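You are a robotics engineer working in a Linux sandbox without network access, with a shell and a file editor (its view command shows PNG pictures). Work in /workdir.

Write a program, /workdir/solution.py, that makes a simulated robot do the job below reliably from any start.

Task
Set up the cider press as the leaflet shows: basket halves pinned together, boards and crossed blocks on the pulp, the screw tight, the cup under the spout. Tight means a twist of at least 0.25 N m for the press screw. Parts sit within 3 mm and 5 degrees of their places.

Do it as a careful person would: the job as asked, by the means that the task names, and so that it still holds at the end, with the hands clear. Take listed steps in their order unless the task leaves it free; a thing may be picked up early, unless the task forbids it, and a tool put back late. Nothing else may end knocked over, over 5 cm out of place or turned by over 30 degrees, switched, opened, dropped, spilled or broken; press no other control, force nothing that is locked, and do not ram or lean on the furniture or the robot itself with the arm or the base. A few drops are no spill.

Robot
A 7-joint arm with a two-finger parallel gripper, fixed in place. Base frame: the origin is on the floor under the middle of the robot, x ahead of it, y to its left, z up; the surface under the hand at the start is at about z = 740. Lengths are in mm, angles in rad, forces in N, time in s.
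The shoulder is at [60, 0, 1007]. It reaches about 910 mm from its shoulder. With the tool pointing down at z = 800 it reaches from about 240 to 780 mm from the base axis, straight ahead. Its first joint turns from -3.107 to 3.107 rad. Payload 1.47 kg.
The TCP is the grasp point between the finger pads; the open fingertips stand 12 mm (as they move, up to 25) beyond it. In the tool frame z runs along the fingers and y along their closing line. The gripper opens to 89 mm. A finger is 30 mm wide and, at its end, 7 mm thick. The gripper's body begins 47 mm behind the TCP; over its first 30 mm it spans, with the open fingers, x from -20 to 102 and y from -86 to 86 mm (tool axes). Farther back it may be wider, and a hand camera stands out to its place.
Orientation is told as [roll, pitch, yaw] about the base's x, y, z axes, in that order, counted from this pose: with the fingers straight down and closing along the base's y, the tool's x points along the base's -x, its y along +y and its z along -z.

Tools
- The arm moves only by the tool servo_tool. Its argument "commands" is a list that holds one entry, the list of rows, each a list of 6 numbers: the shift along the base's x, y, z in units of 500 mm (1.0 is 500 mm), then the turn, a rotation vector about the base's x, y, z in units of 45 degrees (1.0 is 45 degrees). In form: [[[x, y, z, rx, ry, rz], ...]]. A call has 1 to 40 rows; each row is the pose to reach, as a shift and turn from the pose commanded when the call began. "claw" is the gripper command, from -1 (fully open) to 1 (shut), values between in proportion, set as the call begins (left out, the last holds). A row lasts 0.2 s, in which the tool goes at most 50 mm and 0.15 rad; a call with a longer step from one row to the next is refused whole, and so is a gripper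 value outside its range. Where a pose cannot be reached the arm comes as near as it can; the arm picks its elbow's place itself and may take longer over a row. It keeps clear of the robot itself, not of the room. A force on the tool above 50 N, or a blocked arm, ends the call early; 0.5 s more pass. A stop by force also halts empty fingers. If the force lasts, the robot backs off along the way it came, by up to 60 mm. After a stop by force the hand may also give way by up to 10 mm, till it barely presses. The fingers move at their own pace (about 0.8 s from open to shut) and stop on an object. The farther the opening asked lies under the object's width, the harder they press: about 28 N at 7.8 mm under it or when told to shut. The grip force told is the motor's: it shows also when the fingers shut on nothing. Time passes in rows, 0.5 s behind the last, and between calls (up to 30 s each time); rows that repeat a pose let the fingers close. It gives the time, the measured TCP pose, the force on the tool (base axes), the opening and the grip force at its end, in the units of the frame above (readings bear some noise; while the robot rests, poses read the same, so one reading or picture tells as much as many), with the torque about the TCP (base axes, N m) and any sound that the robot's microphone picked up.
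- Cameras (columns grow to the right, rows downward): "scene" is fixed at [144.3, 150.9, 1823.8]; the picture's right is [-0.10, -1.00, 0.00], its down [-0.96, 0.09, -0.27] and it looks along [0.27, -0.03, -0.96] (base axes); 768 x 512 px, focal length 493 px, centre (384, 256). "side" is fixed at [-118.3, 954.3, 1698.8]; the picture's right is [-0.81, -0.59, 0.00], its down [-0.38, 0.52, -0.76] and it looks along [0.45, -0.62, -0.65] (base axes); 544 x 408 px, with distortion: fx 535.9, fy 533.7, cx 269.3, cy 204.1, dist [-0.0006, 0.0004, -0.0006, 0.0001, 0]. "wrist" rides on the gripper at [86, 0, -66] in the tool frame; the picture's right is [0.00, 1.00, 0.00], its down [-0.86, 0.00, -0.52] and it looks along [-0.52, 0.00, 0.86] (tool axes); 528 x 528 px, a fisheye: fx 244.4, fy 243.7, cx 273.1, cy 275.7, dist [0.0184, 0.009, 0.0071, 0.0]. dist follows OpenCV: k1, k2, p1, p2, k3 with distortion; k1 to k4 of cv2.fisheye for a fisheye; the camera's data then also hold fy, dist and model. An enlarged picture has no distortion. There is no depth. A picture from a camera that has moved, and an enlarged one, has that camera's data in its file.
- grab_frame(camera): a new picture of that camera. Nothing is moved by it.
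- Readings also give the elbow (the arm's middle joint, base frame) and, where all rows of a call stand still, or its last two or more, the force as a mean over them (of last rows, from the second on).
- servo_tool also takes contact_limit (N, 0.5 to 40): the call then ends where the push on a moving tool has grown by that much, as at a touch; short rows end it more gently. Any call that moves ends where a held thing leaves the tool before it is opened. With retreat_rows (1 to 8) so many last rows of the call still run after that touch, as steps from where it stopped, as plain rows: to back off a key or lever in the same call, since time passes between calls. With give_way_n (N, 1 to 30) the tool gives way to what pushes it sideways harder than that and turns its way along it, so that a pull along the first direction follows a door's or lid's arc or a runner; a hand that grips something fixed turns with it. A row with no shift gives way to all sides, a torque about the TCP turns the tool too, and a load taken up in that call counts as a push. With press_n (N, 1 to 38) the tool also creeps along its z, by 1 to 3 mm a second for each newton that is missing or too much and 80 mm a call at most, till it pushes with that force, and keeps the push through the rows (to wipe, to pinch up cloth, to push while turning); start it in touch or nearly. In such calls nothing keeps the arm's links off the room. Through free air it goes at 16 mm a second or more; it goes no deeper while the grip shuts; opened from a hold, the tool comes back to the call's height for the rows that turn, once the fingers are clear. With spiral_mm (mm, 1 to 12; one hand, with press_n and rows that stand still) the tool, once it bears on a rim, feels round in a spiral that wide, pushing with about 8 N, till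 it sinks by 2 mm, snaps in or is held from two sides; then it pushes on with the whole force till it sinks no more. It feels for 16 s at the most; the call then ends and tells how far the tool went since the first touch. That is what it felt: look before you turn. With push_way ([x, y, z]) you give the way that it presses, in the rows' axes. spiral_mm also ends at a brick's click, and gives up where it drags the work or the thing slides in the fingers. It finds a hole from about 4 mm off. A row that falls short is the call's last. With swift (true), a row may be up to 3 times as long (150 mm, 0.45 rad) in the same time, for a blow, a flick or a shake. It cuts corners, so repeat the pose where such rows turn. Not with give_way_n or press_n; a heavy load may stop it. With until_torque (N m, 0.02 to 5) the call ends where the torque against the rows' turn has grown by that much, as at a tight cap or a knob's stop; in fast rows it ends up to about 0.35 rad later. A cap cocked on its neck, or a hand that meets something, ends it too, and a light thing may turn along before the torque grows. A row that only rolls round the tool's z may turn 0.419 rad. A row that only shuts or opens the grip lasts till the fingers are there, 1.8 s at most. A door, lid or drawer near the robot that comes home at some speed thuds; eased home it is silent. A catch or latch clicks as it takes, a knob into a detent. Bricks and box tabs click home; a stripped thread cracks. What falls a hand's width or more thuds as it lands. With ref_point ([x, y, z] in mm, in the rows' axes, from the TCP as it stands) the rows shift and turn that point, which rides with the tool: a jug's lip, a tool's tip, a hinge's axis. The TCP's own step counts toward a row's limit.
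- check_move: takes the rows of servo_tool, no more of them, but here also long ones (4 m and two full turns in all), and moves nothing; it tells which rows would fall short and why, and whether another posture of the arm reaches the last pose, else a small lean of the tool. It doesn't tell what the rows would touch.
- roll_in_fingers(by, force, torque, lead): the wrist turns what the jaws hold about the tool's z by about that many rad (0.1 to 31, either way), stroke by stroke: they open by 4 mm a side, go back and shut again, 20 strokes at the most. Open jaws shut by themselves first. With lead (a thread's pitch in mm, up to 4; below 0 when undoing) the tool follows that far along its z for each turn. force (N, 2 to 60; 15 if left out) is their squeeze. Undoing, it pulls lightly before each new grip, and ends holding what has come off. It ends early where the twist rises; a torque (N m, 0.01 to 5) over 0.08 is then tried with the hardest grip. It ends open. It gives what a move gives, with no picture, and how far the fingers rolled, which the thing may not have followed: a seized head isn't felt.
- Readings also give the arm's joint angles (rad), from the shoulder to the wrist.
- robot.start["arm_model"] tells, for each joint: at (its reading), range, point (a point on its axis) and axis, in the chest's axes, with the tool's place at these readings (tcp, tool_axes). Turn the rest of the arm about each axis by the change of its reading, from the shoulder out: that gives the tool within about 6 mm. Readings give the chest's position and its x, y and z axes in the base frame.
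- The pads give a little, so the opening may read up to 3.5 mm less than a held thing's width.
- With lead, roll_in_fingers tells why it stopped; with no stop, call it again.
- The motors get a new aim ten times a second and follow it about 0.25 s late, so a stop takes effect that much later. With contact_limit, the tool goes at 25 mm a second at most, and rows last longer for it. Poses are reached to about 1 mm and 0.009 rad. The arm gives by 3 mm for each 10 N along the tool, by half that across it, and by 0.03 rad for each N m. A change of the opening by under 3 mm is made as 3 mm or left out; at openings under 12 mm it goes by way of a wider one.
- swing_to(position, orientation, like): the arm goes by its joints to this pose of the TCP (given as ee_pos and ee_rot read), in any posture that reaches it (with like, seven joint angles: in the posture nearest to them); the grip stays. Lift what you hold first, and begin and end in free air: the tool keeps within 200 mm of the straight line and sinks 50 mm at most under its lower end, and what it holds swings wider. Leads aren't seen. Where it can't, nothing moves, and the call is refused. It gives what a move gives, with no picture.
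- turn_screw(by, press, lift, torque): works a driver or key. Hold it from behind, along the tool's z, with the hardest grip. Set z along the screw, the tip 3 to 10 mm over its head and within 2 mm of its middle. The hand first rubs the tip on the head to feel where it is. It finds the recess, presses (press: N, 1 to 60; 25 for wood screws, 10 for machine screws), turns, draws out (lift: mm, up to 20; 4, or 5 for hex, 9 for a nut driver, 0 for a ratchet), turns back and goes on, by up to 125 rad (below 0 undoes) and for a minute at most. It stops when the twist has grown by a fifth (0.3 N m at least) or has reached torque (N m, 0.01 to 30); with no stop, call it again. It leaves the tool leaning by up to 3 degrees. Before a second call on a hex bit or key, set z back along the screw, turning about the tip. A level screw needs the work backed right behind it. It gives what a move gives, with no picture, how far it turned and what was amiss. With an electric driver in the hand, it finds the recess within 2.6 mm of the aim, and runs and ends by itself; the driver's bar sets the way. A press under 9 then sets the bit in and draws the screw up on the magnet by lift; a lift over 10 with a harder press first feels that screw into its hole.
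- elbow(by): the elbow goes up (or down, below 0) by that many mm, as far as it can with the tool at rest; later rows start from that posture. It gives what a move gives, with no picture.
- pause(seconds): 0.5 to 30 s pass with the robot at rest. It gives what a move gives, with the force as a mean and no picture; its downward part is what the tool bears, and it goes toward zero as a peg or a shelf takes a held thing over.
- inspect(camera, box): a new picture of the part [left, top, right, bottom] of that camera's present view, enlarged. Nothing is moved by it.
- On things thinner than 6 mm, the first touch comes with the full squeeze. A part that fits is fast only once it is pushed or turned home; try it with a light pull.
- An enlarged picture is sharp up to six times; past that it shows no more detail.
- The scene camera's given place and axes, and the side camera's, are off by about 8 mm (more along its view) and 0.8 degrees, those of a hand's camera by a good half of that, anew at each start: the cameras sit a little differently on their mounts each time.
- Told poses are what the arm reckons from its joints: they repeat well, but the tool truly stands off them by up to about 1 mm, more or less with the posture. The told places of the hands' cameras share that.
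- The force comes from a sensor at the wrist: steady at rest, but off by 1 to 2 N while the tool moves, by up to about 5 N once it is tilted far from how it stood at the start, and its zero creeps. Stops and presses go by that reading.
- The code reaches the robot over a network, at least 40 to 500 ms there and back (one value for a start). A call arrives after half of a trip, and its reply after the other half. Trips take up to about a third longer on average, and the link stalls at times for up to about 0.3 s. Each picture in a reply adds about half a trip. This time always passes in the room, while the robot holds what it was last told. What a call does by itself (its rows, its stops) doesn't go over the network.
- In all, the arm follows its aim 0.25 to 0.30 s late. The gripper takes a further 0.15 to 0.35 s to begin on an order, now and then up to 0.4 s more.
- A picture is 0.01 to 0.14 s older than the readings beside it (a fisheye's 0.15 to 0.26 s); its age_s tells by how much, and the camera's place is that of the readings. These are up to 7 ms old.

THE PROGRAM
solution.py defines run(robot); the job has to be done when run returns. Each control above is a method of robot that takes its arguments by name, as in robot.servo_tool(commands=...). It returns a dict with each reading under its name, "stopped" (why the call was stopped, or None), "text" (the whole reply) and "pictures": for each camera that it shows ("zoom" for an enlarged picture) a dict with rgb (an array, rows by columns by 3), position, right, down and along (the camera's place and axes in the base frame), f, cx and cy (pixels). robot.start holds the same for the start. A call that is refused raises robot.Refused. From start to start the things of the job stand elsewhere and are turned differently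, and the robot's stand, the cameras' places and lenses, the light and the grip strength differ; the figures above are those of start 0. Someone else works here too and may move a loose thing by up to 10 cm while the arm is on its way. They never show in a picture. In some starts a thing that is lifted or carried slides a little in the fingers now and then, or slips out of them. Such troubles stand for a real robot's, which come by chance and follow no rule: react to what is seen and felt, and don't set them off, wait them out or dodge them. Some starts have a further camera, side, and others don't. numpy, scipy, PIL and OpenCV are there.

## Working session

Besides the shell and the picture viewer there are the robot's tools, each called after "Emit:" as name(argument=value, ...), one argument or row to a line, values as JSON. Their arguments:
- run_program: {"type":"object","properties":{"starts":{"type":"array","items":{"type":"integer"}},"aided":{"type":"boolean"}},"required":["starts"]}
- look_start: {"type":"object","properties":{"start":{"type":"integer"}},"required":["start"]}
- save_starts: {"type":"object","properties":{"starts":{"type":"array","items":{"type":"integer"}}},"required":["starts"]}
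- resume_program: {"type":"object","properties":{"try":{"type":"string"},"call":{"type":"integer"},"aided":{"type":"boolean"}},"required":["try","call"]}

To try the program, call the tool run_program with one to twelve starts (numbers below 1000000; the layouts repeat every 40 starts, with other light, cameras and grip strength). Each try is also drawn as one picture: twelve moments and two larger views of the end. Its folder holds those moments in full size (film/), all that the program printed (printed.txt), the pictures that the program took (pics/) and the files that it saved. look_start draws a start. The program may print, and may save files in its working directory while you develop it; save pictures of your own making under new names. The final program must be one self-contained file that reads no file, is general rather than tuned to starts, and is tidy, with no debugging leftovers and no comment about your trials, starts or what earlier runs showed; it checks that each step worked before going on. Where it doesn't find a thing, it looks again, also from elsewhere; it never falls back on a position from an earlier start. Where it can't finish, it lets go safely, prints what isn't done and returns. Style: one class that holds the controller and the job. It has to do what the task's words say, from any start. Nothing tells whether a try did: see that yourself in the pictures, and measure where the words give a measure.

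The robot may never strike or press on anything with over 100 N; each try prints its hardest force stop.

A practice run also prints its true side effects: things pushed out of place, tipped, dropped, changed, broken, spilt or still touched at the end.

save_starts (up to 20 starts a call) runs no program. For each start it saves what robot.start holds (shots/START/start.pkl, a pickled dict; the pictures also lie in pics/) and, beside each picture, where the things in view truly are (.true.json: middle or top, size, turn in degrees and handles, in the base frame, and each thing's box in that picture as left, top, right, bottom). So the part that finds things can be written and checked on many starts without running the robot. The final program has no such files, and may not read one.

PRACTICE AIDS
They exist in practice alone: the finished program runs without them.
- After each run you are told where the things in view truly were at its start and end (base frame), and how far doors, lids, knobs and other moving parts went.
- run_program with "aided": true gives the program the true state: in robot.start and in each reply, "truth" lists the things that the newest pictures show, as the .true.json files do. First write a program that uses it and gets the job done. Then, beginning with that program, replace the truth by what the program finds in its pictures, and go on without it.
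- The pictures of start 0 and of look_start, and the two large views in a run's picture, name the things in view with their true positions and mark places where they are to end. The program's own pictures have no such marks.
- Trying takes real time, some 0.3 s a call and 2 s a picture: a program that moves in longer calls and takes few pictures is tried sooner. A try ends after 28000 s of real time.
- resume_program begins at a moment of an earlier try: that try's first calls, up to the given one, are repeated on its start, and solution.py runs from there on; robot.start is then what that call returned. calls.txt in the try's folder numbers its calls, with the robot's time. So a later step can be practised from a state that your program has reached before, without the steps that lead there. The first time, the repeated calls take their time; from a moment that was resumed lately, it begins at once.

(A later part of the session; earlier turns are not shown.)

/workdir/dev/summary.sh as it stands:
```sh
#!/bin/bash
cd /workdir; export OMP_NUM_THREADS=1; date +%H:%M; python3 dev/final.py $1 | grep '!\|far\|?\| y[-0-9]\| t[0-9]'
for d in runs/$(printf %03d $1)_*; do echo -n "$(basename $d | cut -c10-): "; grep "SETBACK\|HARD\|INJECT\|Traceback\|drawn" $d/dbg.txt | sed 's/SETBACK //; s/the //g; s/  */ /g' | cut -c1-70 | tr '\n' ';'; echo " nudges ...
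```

Emit:
run_program(
  starts=[96,187,212,143,127,124,122,125,126,128,140,148],
  aided=true,
)

```text
start 96: the program ran to its end; ended at 945 s after 440 calls; force stops 0; side effects: none; picture: runs/038_start96/film.png
truly, at the start (base frame, mm): press stand middle [301.0, 513.0, 824.0], turned -45.0 degrees; basket half middle [155.0, 824.0, 795.0], turned -67.0 degrees; pressing board middle [7.0, 729.0, 753.0], turned -150.0 degrees; basket half middle [630.0, 351.0, 795.0], turned -146.0 degrees; pressing board middle [503.0, 242.0, 753.0], turned -26.0 degrees; pressing block middle [174.0, 387.0, 750.0], turned -134.0 degrees; pressing block middle [219.0, 665.0, 750.0], turned -169.0 degrees; pressing block middle [12.0, 527.0, 750.0], turned 122.0 degrees; pressing block middle [73.0, 674.0, 750.0], turned 119.0 degrees; thrust disc middle [402.0, 341.0, 749.0], turned -54.0 degrees; locking pin middle [326.0, 218.0, 782.0], turned -35.0 degrees; locking pin middle [371.0, 187.0, 782.0], turned -35.0 degrees; juice cup middle [122.0, 591.0, 766.0], turned 3.0 degrees; press screw middle [540.0, 488.0, 758.0], turned 73.0 degrees; pin rack middle [379.0, 181.0, 760.0], turned -35.0 degrees
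truly, at the end (base frame, mm): press stand middle [300.0, 513.0, 824.0], turned -45.0 degrees; basket half middle [349.0, 562.0, 879.0], turned -45.0 degrees; pressing board middle [300.0, 512.0, 912.0], turned 135.0 degrees; basket half middle [296.0, 507.0, 879.0], turned 135.0 degrees; pressing board middle [344.0, 556.0, 912.0], turned -45.0 degrees; pressing block middle [303.0, 516.0, 955.0], turned -135.0 degrees; pressing block middle [340.0, 552.0, 955.0], turned -135.0 degrees; pressing block middle [341.0, 516.0, 935.0], turned -45.0 degrees; pressing block middle [304.0, 553.0, 935.0], turned -45.0 degrees; thrust disc middle [322.0, 534.0, 974.0], turned -5.0 degrees; locking pin middle [380.0, 476.0, 924.0], turned -45.0 degrees; locking pin middle [263.0, 593.0, 924.0], turned -45.0 degrees; juice cup middle [226.0, 439.0, 782.0], turned 18.0 degrees; press screw middle [322.0, 534.0, 950.0], turned 98.0 degrees
The cider press is set up.

start 187: the program ran to its end; ended at 1123 s after 540 calls; force stops 0; side effects: none; picture: runs/038_start187/film.png
truly, at the start (base frame, mm): press stand middle [470.0, 531.0, 824.0], turned -42.0 degrees; basket half middle [318.0, 787.0, 795.0], turned 105.0 degrees; pressing board middle [165.0, 684.0, 753.0], turned 115.0 degrees; basket half middle [689.0, 457.0, 795.0], turned -122.0 degrees; pressing board middle [712.0, 252.0, 753.0], turned 76.0 degrees; pressing block middle [312.0, 396.0, 750.0], turned 78.0 degrees; pressing block middle [247.0, 484.0, 750.0], turned -161.0 degrees; pressing block middle [164.0, 559.0, 750.0], turned 32.0 degrees; pressing block middle [65.0, 629.0, 750.0], turned 7.0 degrees; thrust disc middle [574.0, 306.0, 749.0], turned -32.0 degrees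; locking pin middle [415.0, 278.0, 782.0], turned -46.0 degrees; locking pin middle [453.0, 238.0, 782.0], turned -46.0 degrees; juice cup middle [272.0, 577.0, 766.0], turned 71.0 degrees; press screw middle [593.0, 117.0, 758.0], turned 108.0 degrees; pin rack middle [460.0, 231.0, 760.0], turned -46.0 degrees
truly, at the end (base frame, mm): press stand middle [428.0, 507.0, 824.0], turned -42.0 degrees; basket half middle [423.0, 500.0, 879.0], turned 138.0 degrees; pressing board middle [468.0, 551.0, 912.0], turned -42.0 degrees; basket half middle [473.0, 556.0, 879.0], turned -42.0 degrees; pressing board middle [427.0, 505.0, 912.0], turned 138.0 degrees; pressing block middle [464.0, 549.0, 955.0], turned 48.0 degrees; pressing block middle [468.0, 512.0, 935.0], turned 138.0 degrees; pressing block middle [430.0, 510.0, 955.0], turned 48.0 degrees; pressing block middle [429.0, 546.0, 935.0], turned -41.0 degrees; thrust disc middle [447.0, 529.0, 974.0], turned 76.0 degrees; locking pin middle [509.0, 472.0, 924.0], turned -42.0 degrees; locking pin middle [386.0, 584.0, 924.0], turned -42.0 degrees; juice cup middle [358.0, 429.0, 782.0], turned 87.0 degrees; press screw middle [448.0, 529.0, 950.0], turned 150.0 degrees; pin rack middle [460.0, 231.0, 760.0], turned -46.0 degrees
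The cider press is set up.

start 212: the program ran to its end; ended at 977 s after 510 calls; force stops 0; side effects: none; picture: runs/038_start212/film.png
truly, at the start (base frame, mm): press stand middle [437.0, 507.0, 824.0], turned -51.0 degrees; basket half middle [306.0, 806.0, 795.0], turned -61.0 degrees; pressing board middle [199.0, 718.0, 753.0], turned 115.0 degrees; basket half middle [730.0, 449.0, 795.0], turned -163.0 degrees; pressing board middle [653.0, 220.0, 753.0], turned 20.0 degrees; pressing block middle [254.0, 368.0, 750.0], turned 55.0 degrees; pressing block middle [162.0, 502.0, 750.0], turned 44.0 degrees; pressing block middle [131.0, 586.0, 750.0], turned -48.0 degrees; pressing block middle [100.0, 642.0, 750.0], turned -11.0 degrees; thrust disc middle [532.0, 310.0, 749.0], turned -123.0 degrees; locking pin middle [455.0, 232.0, 782.0], turned -48.0 degrees; locking pin middle [493.0, 192.0, 782.0], turned -48.0 degrees; juice cup middle [227.0, 554.0, 766.0], turned -24.0 degrees; press screw middle [540.0, 140.0, 801.0], turned -48.0 degrees
truly, at the end (base frame, mm): press stand middle [415.0, 469.0, 824.0], turned -55.0 degrees; basket half middle [470.0, 508.0, 879.0], turned -55.0 degrees; pressing board middle [414.0, 469.0, 912.0], turned 126.0 degrees; basket half middle [408.0, 465.0, 879.0], turned 125.0 degrees; pressing board middle [464.0, 504.0, 912.0], turned -55.0 degrees; pressing block middle [454.0, 465.0, 935.0], turned 125.0 degrees; pressing block middle [461.0, 502.0, 955.0], turned 36.0 degrees; pressing block middle [418.0, 470.0, 955.0], turned 35.0 degrees; pressing block middle [425.0, 507.0, 935.0], turned -54.0 degrees; thrust disc middle [439.0, 487.0, 974.0], turned 152.0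 degrees; locking pin middle [392.0, 554.0, 924.0], turned -54.0 degrees; locking pin middle [487.0, 419.0, 924.0], turned 125.0 degrees; juice cup middle [329.0, 408.0, 782.0], turned -19.0 degrees; press screw middle [439.0, 486.0, 950.0], turned 39.0 degrees; pin rack middle [499.0, 184.0, 760.0], turned -48.0 degrees
The cider press is set up.

start 143: the program ran to its end; ended at 1071 s after 502 calls; force stops 0; side effects: none; picture: runs/038_start143/film.png
truly, at the start (base frame, mm): press stand middle [329.0, 561.0, 824.0], turned -37.0 degrees; basket half middle [190.0, 837.0, 795.0], turned 131.0 degrees; pressing board middle [103.0, 694.0, 753.0], turned -138.0 degrees; basket half middle [594.0, 547.0, 795.0], turned -130.0 degrees; pressing board middle [573.0, 324.0, 753.0], turned 28.0 degrees; pressing block middle [185.0, 404.0, 750.0], turned -112.0 degrees; pressing block middle [110.0, 590.0, 750.0], turned 105.0 degrees; pressing block middle [-43.0, 668.0, 750.0], turned -48.0 degrees; pressing block middle [16.0, 757.0, 750.0], turned 142.0 degrees; thrust disc middle [415.0, 372.0, 749.0], turned -46.0 degrees; locking pin middle [335.0, 289.0, 782.0], turned -47.0 degrees; locking pin middle [372.0, 248.0, 782.0], turned -47.0 degrees; juice cup middle [177.0, 651.0, 766.0], turned -45.0 degrees; press screw middle [491.0, 146.0, 758.0], turned -113.0 degrees; pin rack middle [379.0, 241.0, 760.0], turned -47.0 degrees
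truly, at the end (base frame, mm): press stand middle [314.0, 522.0, 824.0], turned -39.0 degrees; basket half middle [357.0, 575.0, 879.0], turned -39.0 degrees; pressing board middle [313.0, 521.0, 912.0], turned 142.0 degrees; basket half middle [309.0, 516.0, 879.0], turned 141.0 degrees; pressing board middle [353.0, 571.0, 912.0], turned -39.0 degrees; pressing block middle [353.0, 530.0, 935.0], turned 142.0 degrees; pressing block middle [349.0, 566.0, 955.0], turned -128.0 degrees; pressing block middle [313.0, 563.0, 935.0], turned 141.0 degrees; pressing block middle [317.0, 526.0, 955.0], turned -129.0 degrees; thrust disc middle [333.0, 546.0, 974.0], turned 96.0 degrees; locking pin middle [269.0, 598.0, 924.0], turned -39.0 degrees; locking pin middle [397.0, 494.0, 924.0], turned -38.0 degrees; juice cup middle [249.0, 440.0, 782.0], turned 95.0 degrees; press screw middle [333.0, 545.0, 950.0], turned 166.0 degrees; pin rack middle [379.0, 241.0, 760.0], turned -47.0 degrees
The cider press is set up.

start 127: the program ran to its end; ended at 1406 s after 554 calls; force stops 0; side effects: none; picture: runs/038_start127/film.png
truly, at the start (base frame, mm): press stand middle [647.0, 56.0, 824.0], turned -88.0 degrees; basket half middle [743.0, 288.0, 795.0], turned 74.0 degrees; pressing board middle [607.0, 368.0, 753.0], turned -90.0 degrees; basket half middle [857.0, -223.0, 795.0], turned 99.0 degrees; pressing board middle [628.0, -327.0, 753.0], turned -178.0 degrees; pressing block middle [482.0, 239.0, 750.0], turned 47.0 degrees; pressing block middle [455.0, -44.0, 750.0], turned 8.0 degrees; pressing block middle [504.0, 305.0, 750.0], turned 87.0 degrees; pressing block middle [509.0, 414.0, 750.0], turned -13.0 degrees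; thrust disc middle [540.0, -218.0, 749.0], turned 90.0 degrees; locking pin middle [431.0, -146.0, 782.0], turned -87.0 degrees; locking pin middle [434.0, -201.0, 782.0], turned -87.0 degrees; juice cup middle [611.0, 252.0, 766.0], turned -93.0 degrees; press screw middle [705.0, -94.0, 765.0], turned 124.0 degrees
truly, at the end (base frame, mm): press stand middle [647.0, 56.0, 824.0], turned -88.0 degrees; basket half middle [715.0, 58.0, 879.0], turned -88.0 degrees; pressing board middle [647.0, 57.0, 912.0], turned 92.0 degrees; basket half middle [640.0, 56.0, 879.0], turned 91.0 degrees; pressing board middle [708.0, 58.0, 912.0], turned -88.0 degrees; pressing block middle [677.0, 83.0, 935.0], turned -88.0 degrees; pressing block middle [652.0, 57.0, 955.0], turned -178.0 degrees; pressing block middle [703.0, 58.0, 955.0], turned -179.0 degrees; pressing block middle [678.0, 31.0, 935.0], turned -89.0 degrees; thrust disc middle [678.0, 58.0, 974.0], turned -179.0 degrees; locking pin middle [680.0, -25.0, 924.0], turned -88.0 degrees; locking pin middle [675.0, 140.0, 924.0], turned -88.0 degrees; juice cup middle [542.0, 54.0, 782.0], turned 58.0 degrees; press screw middle [677.0, 57.0, 950.0], turned 103.0 degrees
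The cider press is set up.

start 124: the program ran to its end; ended at 1062 s after 530 calls; force stops 0; side effects: none; picture: runs/038_start124/film.png
truly, at the start (base frame, mm): press stand middle [486.0, 107.0, 824.0], turned -101.0 degrees; basket half middle [565.0, 378.0, 795.0], turned -86.0 degrees; pressing board middle [327.0, 359.0, 753.0], turned -1.0 degrees; basket half middle [766.0, -43.0, 795.0], turned -47.0 degrees; pressing board middle [436.0, -278.0, 753.0], turned 38.0 degrees; pressing block middle [275.0, 69.0, 750.0], turned 35.0 degrees; pressing block middle [264.0, 255.0, 750.0], turned -52.0 degrees; pressing block middle [350.0, 473.0, 750.0], turned 66.0 degrees; pressing block middle [472.0, 442.0, 750.0], turned -147.0 degrees; thrust disc middle [427.0, -100.0, 749.0], turned -95.0 degrees; locking pin middle [288.0, -74.0, 782.0], turned -87.0 degrees; locking pin middle [291.0, -129.0, 782.0], turned -87.0 degrees; juice cup middle [454.0, 320.0, 766.0], turned -116.0 degrees; press screw middle [295.0, -199.0, 801.0], turned -87.0 degrees; pin rack middle [292.0, -139.0, 760.0], turned -87.0 degrees
truly, at the end (base frame, mm): press stand middle [486.0, 107.0, 824.0], turned -101.0 degrees; basket half middle [477.0, 109.0, 879.0], turned 79.0 degrees; pressing board middle [547.0, 95.0, 912.0], turned -102.0 degrees; basket half middle [552.0, 94.0, 879.0], turned -101.0 degrees; pressing board middle [483.0, 108.0, 912.0], turned 79.0 degrees; pressing block middle [490.0, 106.0, 955.0], turned 168.0 degrees; pressing block middle [541.0, 96.0, 955.0], turned -11.0 degrees; pressing block middle [510.0, 75.0, 935.0], turned -102.0 degrees; pressing block middle [521.0, 125.0, 935.0], turned -101.0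 degrees; thrust disc middle [515.0, 101.0, 974.0], turned -106.0 degrees; locking pin middle [531.0, 182.0, 924.0], turned -102.0 degrees; locking pin middle [499.0, 21.0, 924.0], turned 78.0 degrees; juice cup middle [382.0, 127.0, 782.0], turned 83.0 degrees; press screw middle [515.0, 101.0, 950.0], turned -8.0 degrees; pin rack middle [292.0, -139.0, 760.0], turned -87.0 degrees; leaflet middle [768.0, 294.0, 873.0], turned -91.0 degrees
The cider press is set up.

start 122: the program ran to its end; ended at 905 s after 432 calls; force stops 0; side effects: none; picture: runs/038_start122/film.png
truly, at the start (base frame, mm): press stand middle [548.0, 18.0, 824.0], turned -91.0 degrees; basket half middle [611.0, 282.0, 795.0], turned -92.0 degrees; pressing board middle [504.0, 349.0, 753.0], turned -96.0 degrees; basket half middle [659.0, -274.0, 795.0], turned 25.0 degrees; pressing board middle [483.0, -327.0, 753.0], turned -69.0 degrees; pressing block middle [509.0, 207.0, 750.0], turned 69.0 degrees; pressing block middle [416.0, 202.0, 750.0], turned -153.0 degrees; pressing block middle [372.0, 290.0, 750.0], turned -92.0 degrees; pressing block middle [348.0, 365.0, 750.0], turned 135.0 degrees; thrust disc middle [472.0, -198.0, 749.0], turned -94.0 degrees; locking pin middle [360.0, -148.0, 782.0], turned -96.0 degrees; locking pin middle [354.0, -203.0, 782.0], turned -96.0 degrees; juice cup middle [298.0, 114.0, 766.0], turned 176.0 degrees; press screw middle [319.0, -20.0, 758.0], turned -112.0 degrees; pin rack middle [352.0, -212.0, 760.0], turned -96.0 degrees; leaflet middle [819.0, 180.0, 873.0], turned -87.0 degrees
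truly, at the end (base frame, mm): press stand middle [548.0, 18.0, 824.0], turned -91.0 degrees; basket half middle [541.0, 18.0, 879.0], turned 89.0 degrees; pressing board middle [547.0, 19.0, 912.0], turned 88.0 degrees; basket half middle [617.0, 17.0, 879.0], turned -92.0 degrees; pressing board middle [609.0, 17.0, 912.0], turned -92.0 degrees; pressing block middle [577.0, -9.0, 935.0], turned 89.0 degrees; pressing block middle [604.0, 17.0, 955.0], turned 179.0 degrees; pressing block middle [553.0, 19.0, 955.0], turned 179.0 degrees; pressing block middle [579.0, 45.0, 935.0], turned 89.0 degrees; thrust disc middle [579.0, 18.0, 974.0], turned 145.0 degrees; locking pin middle [577.0, -65.0, 924.0], turned -90.0 degrees; locking pin middle [580.0, 101.0, 924.0], turned -91.0 degrees; juice cup middle [444.0, 20.0, 782.0], turned -35.0 degrees; press screw middle [578.0, 18.0, 950.0], turned 99.0 degrees; leaflet middle [819.0, 180.0, 873.0], turned -87.0 degrees; pin rack middle [352.0, -212.0, 760.0], turned -96.0 degrees
The cider press is set up.

start 125: the program ran to its end; ended at 960 s after 463 calls; force stops 0; side effects: none; picture: runs/038_start125/film.png
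truly, at the start (base frame, mm): press stand middle [546.0, 37.0, 824.0], turned -89.0 degrees; basket half middle [614.0, 286.0, 795.0], turned -111.0 degrees; pressing board middle [474.0, 395.0, 753.0], turned -91.0 degrees; basket half middle [671.0, -250.0, 795.0], turned 54.0 degrees; pressing board middle [498.0, -276.0, 753.0], turned -172.0 degrees; pressing block middle [477.0, 178.0, 750.0], turned 90.0 degrees; pressing block middle [338.0, 7.0, 750.0], turned 167.0 degrees; pressing block middle [321.0, 318.0, 750.0], turned -55.0 degrees; pressing block middle [402.0, 367.0, 750.0], turned -176.0 degrees; thrust disc middle [496.0, -155.0, 749.0], turned -84.0 degrees; locking pin middle [365.0, -127.0, 782.0], turned -91.0 degrees; locking pin middle [364.0, -182.0, 782.0], turned -91.0 degrees; juice cup middle [428.0, 250.0, 766.0], turned -178.0 degrees; press screw middle [363.0, -252.0, 801.0], turned -91.0 degrees; pin rack middle [364.0, -192.0, 760.0], turned -91.0 degrees
truly, at the end (base frame, mm): press stand middle [546.0, 37.0, 824.0], turned -89.0 degrees; basket half middle [538.0, 37.0, 879.0], turned 91.0 degrees; pressing board middle [543.0, 38.0, 912.0], turned 91.0 degrees; basket half middle [613.0, 38.0, 879.0], turned -89.0 degrees; pressing board middle [606.0, 38.0, 912.0], turned -89.0 degrees; pressing block middle [601.0, 36.0, 955.0], turned -179.0 degrees; pressing block middle [550.0, 37.0, 955.0], turned -179.0 degrees; pressing block middle [575.0, 63.0, 935.0], turned -89.0 degrees; pressing block middle [576.0, 11.0, 935.0], turned 91.0 degrees; thrust disc middle [576.0, 38.0, 974.0], turned -142.0 degrees; locking pin middle [577.0, -45.0, 924.0], turned -90.0 degrees; locking pin middle [574.0, 120.0, 924.0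], turned -90.0 degrees; juice cup middle [441.0, 34.0, 782.0], turned -86.0 degrees; press screw middle [576.0, 37.0, 950.0], turned -22.0 degrees; leaflet middle [816.0, 178.0, 873.0], turned -90.0 degrees; pin rack middle [364.0, -192.0, 760.0], turned -91.0 degrees
The cider press is set up.

start 126: the program ran to its end; ended at 1349 s after 689 calls; force stops 0; side effects: none; picture: runs/038_start126/film.png
truly, at the start (base frame, mm): press stand middle [558.0, 41.0, 824.0], turned -88.0 degrees; basket half middle [690.0, 307.0, 795.0], turned 112.0 degrees; pressing board middle [519.0, 334.0, 753.0], turned -78.0 degrees; basket half middle [693.0, -209.0, 795.0], turned 129.0 degrees; pressing board middle [541.0, -299.0, 753.0], turned -76.0 degrees; pressing block middle [540.0, 228.0, 750.0], turned 99.0 degrees; pressing block middle [403.0, 266.0, 750.0], turned -129.0 degrees; pressing block middle [357.0, 357.0, 750.0], turned 38.0 degrees; pressing block middle [407.0, 442.0, 750.0], turned 93.0 degrees; thrust disc middle [525.0, -140.0, 749.0], turned -90.0 degrees; locking pin middle [402.0, -154.0, 782.0], turned -89.0 degrees; locking pin middle [403.0, -209.0, 782.0], turned -89.0 degrees; juice cup middle [365.0, 28.0, 766.0], turned -86.0 degrees; press screw middle [398.0, -348.0, 758.0], turned 62.0 degrees; pin rack middle [403.0, -219.0, 760.0], turned -89.0 degrees
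truly, at the end (base frame, mm): press stand middle [557.0, 41.0, 824.0], turned -88.0 degrees; basket half middle [550.0, 41.0, 879.0], turned 92.0 degrees; pressing board middle [555.0, 41.0, 912.0], turned 91.0 degrees; basket half middle [625.0, 43.0, 879.0], turned -89.0 degrees; pressing board middle [618.0, 43.0, 912.0], turned -89.0 degrees; pressing block middle [561.0, 41.0, 955.0], turned -178.0 degrees; pressing block middle [613.0, 42.0, 955.0], turned 2.0 degrees; pressing block middle [587.0, 67.0, 935.0], turned -89.0 degrees; pressing block middle [589.0, 15.0, 935.0], turned 92.0 degrees; thrust disc middle [588.0, 42.0, 974.0], turned 28.0 degrees; locking pin middle [585.0, 125.0, 924.0], turned -90.0 degrees; locking pin middle [590.0, -40.0, 924.0], turned -87.0 degrees; juice cup middle [453.0, 38.0, 782.0], turned -25.0 degrees; press screw middle [587.0, 42.0, 950.0], turned -60.0 degrees; pin rack middle [403.0, -219.0, 760.0], turned -89.0 degrees
The cider press is set up.

start 128: the program ran to its end; ended at 1084 s after 482 calls; force stops 0; side effects: none; picture: runs/038_start128/film.png
truly, at the start (base frame, mm): press stand middle [373.0, 436.0, 824.0], turned -40.0 degrees; basket half middle [268.0, 737.0, 795.0], turned 134.0 degrees; pressing board middle [133.0, 692.0, 753.0], turned -51.0 degrees; basket half middle [746.0, 377.0, 795.0], turned -4.0 degrees; pressing board middle [643.0, 206.0, 753.0], turned 125.0 degrees; pressing block middle [213.0, 507.0, 750.0], turned -37.0 degrees; pressing block middle [135.0, 538.0, 750.0], turned 128.0 degrees; pressing block middle [95.0, 562.0, 750.0], turned -45.0 degrees; pressing block middle [7.0, 578.0, 750.0], turned 52.0 degrees; thrust disc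 middle [513.0, 281.0, 749.0], turned -36.0 degrees; locking pin middle [411.0, 238.0, 782.0], turned -51.0 degrees; locking pin middle [446.0, 195.0, 782.0], turned -51.0 degrees; juice cup middle [270.0, 600.0, 766.0], turned -134.0 degrees; press screw middle [584.0, 98.0, 758.0], turned 5.0 degrees; pin rack middle [453.0, 188.0, 760.0], turned -51.0 degrees
truly, at the end (base frame, mm): press stand middle [372.0, 436.0, 824.0], turned -40.0 degrees; basket half middle [368.0, 431.0, 879.0], turned 140.0 degrees; pressing board middle [413.0, 483.0, 912.0], turned -40.0 degrees; basket half middle [417.0, 488.0, 879.0], turned -40.0 degrees; pressing board middle [373.0, 435.0, 912.0], turned 139.0 degrees; pressing block middle [376.0, 440.0, 955.0], turned -130.0 degrees; pressing block middle [373.0, 476.0, 935.0], turned 140.0 degrees; pressing block middle [409.0, 479.0, 955.0], turned -130.0 degrees; pressing block middle [413.0, 443.0, 935.0], turned -40.0 degrees; thrust disc middle [392.0, 460.0, 974.0], turned -46.0 degrees; locking pin middle [456.0, 406.0, 924.0], turned -40.0 degrees; locking pin middle [329.0, 513.0, 924.0], turned -44.0 degrees; juice cup middle [305.0, 356.0, 782.0], turned 7.0 degrees; press screw middle [392.0, 459.0, 950.0], turned 123.0 degrees; pin rack middle [453.0, 188.0, 760.0], turned -51.0 degrees
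The cider press is set up.

start 140: the program ran to its end; ended at 3580 s after 1179 calls; force stops 0; side effects: none; picture: runs/038_start140/film.png
truly, at the start (base frame, mm): press stand middle [433.0, 486.0, 824.0], turned -48.0 degrees; basket half middle [299.0, 738.0, 795.0], turned -28.0 degrees; pressing board middle [144.0, 672.0, 753.0], turned -37.0 degrees; basket half middle [732.0, 460.0, 795.0], turned -60.0 degrees; pressing board middle [632.0, 151.0, 753.0], turned 59.0 degrees; pressing block middle [156.0, 524.0, 750.0], turned -71.0 degrees; pressing block middle [264.0, 584.0, 750.0], turned 130.0 degrees; pressing block middle [84.0, 566.0, 750.0], turned -44.0 degrees; pressing block middle [45.0, 635.0, 750.0], turned -106.0 degrees; thrust disc middle [536.0, 210.0, 749.0], turned -137.0 degrees; locking pin middle [401.0, 201.0, 782.0], turned -43.0 degrees; locking pin middle [441.0, 163.0, 782.0], turned -43.0 degrees; juice cup middle [190.0, 396.0, 766.0], turned 79.0 degrees; press screw middle [327.0, 315.0, 758.0], turned 43.0 degrees; pin rack middle [448.0, 156.0, 760.0], turned -43.0 degrees
truly, at the end (base frame, mm): press stand middle [433.0, 486.0, 824.0], turned -48.0 degrees; basket half middle [427.0, 480.0, 879.0], turned 132.0 degrees; pressing board middle [130.0, 667.0, 753.0], turned -47.0 degrees; basket half middle [816.0, 468.0, 775.0], turned -94.0 degrees; pressing board middle [632.0, 151.0, 753.0], turned 59.0 degrees; pressing block middle [156.0, 524.0, 750.0], turned -71.0 degrees; pressing block middle [262.0, 584.0, 750.0], turned 132.0 degrees; pressing block middle [84.0, 566.0, 750.0], turned -44.0 degrees; pressing block middle [45.0, 635.0, 750.0], turned -106.0 degrees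; thrust disc middle [536.0, 210.0, 749.0], turned -137.0 degrees; locking pin middle [401.0, 201.0, 782.0], turned -43.0 degrees; locking pin middle [441.0, 163.0, 782.0], turned -43.0 degrees; juice cup middle [190.0, 396.0, 766.0], turned 79.0 degrees; press screw middle [327.0, 315.0, 758.0], turned 43.0 degrees; pin rack middle [448.0, 156.0, 760.0], turned -43.0 degrees
Stopped, because no grip was found for the basket half. Not done: basket half, pin, pin, board, board, block, block, block, block, disc, screw, cup, tightening the screw.

start 148: the program ran to its end; ended at 1254 s after 571 calls; force stops 0; side effects: none; picture: runs/038_start148/film.png
truly, at the start (base frame, mm): press stand middle [280.0, 570.0, 824.0], turned -41.0 degrees; basket half middle [195.0, 730.0, 795.0], turned 45.0 degrees; pressing board middle [55.0, 789.0, 753.0], turned -40.0 degrees; basket half middle [547.0, 485.0, 795.0], turned -179.0 degrees; pressing board middle [452.0, 292.0, 753.0], turned 85.0 degrees; pressing block middle [-150.0, 625.0, 750.0], turned -128.0 degrees; pressing block middle [161.0, 423.0, 750.0], turned -140.0 degrees; pressing block middle [-115.0, 709.0, 750.0], turned 141.0 degrees; pressing block middle [28.0, 658.0, 750.0], turned -10.0 degrees; thrust disc middle [379.0, 395.0, 749.0], turned -36.0 degrees; locking pin middle [248.0, 298.0, 782.0], turned -40.0 degrees; locking pin middle [290.0, 262.0, 782.0], turned -40.0 degrees; juice cup middle [60.0, 499.0, 766.0], turned 175.0 degrees; press screw middle [344.0, 217.0, 801.0], turned -40.0 degrees; pin rack middle [298.0, 256.0, 760.0], turned -40.0 degrees
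truly, at the end (base frame, mm): press stand middle [279.0, 570.0, 824.0], turned -41.0 degrees; basket half middle [323.0, 621.0, 879.0], turned -41.0 degrees; pressing board middle [320.0, 618.0, 912.0], turned -40.0 degrees; basket half middle [274.0, 564.0, 879.0], turned 138.0 degrees; pressing board middle [278.0, 570.0, 912.0], turned 139.0 degrees; pressing block middle [316.0, 612.0, 955.0], turned -131.0 degrees; pressing block middle [319.0, 575.0, 935.0], turned 140.0 degrees; pressing block middle [283.0, 574.0, 955.0], turned 49.0 degrees; pressing block middle [280.0, 610.0, 935.0], turned -40.0 degrees; thrust disc middle [299.0, 593.0, 974.0], turned -107.0 degrees; locking pin middle [237.0, 647.0, 924.0], turned 139.0 degrees; locking pin middle [361.0, 538.0, 924.0], turned 140.0 degrees; juice cup middle [211.0, 490.0, 782.0], turned -16.0 degrees; press screw middle [299.0, 593.0, 950.0], turned 110.0 degrees; pin rack middle [298.0, 256.0, 760.0], turned -40.0 degrees; leaflet middle [361.0, 886.0, 873.0], turned -47.0 degrees
The cider press is set up.
```

```bash
cd /workdir; wc -l src/*
```

```text
    76 src/1_geo.py
   247 src/2_shapes.py
   289 src/3_vision.py
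   259 src/4_parts.py
  1241 src/5_job.py
  2112 total
```

```bash
cd /workdir; export OMP_NUM_THREADS=1; dev/summary.sh 38 2>&1 | cut -c1-220 | head -70
```

```text
15:02
128 bas(-2,0,0) bas(0,1,0) pin(-1,1,0 y-4) pin(-1,1,0) boa(-1,1,0) boa(-1,1,0) blo(-1,1,0) blo(-2,1,0) blo(-1,1,0) blo(-2,1,0) dis(-1,0,0) scr(0,1,-13) cup(-1,0,0)
140 bas(0,0,0) bas far pin far pin far boa far boa far blo far blo far blo far blo far dis far scr far cup far
122:  nudges 1
124:  nudges 0
125: 364 disc has slipped out; nudges 1
126:  77 something has been moved near basket half;256 board has slipped out;400 block has slipped out;556 screw did not go down into its place;583 screw has slipped out; nudges 1
127: 380 screw is not where it was;450 screw has slipped out; nudges 0
128: 175 board has slipped out;272 block has slipped out; nudges 0
140:  57 basket half has slipped out;326 basket half has slipped out;540 no grip was found for basket half;739 no grip was found for basket half;925 no grip was found for basket half;946 no grip was found for basket half
143:  71 drawn [2.2 7. 5.1] 7.3;106 basket half is not where it was; nudges 0
148:  75 basket half has slipped out;147 fingers missed basket half; nudges 2
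187:  92 drawn [6. 2.1 4.2] 4.8;412 disc has slipped out; nudges 2
212:  48 drawn [2. 4. 3.1] 6.8;200 board is not where it was;276 block has slipped out;413 screw has slipped out; nudges 1
96:  70 something has been moved near basket half; nudges 1
```

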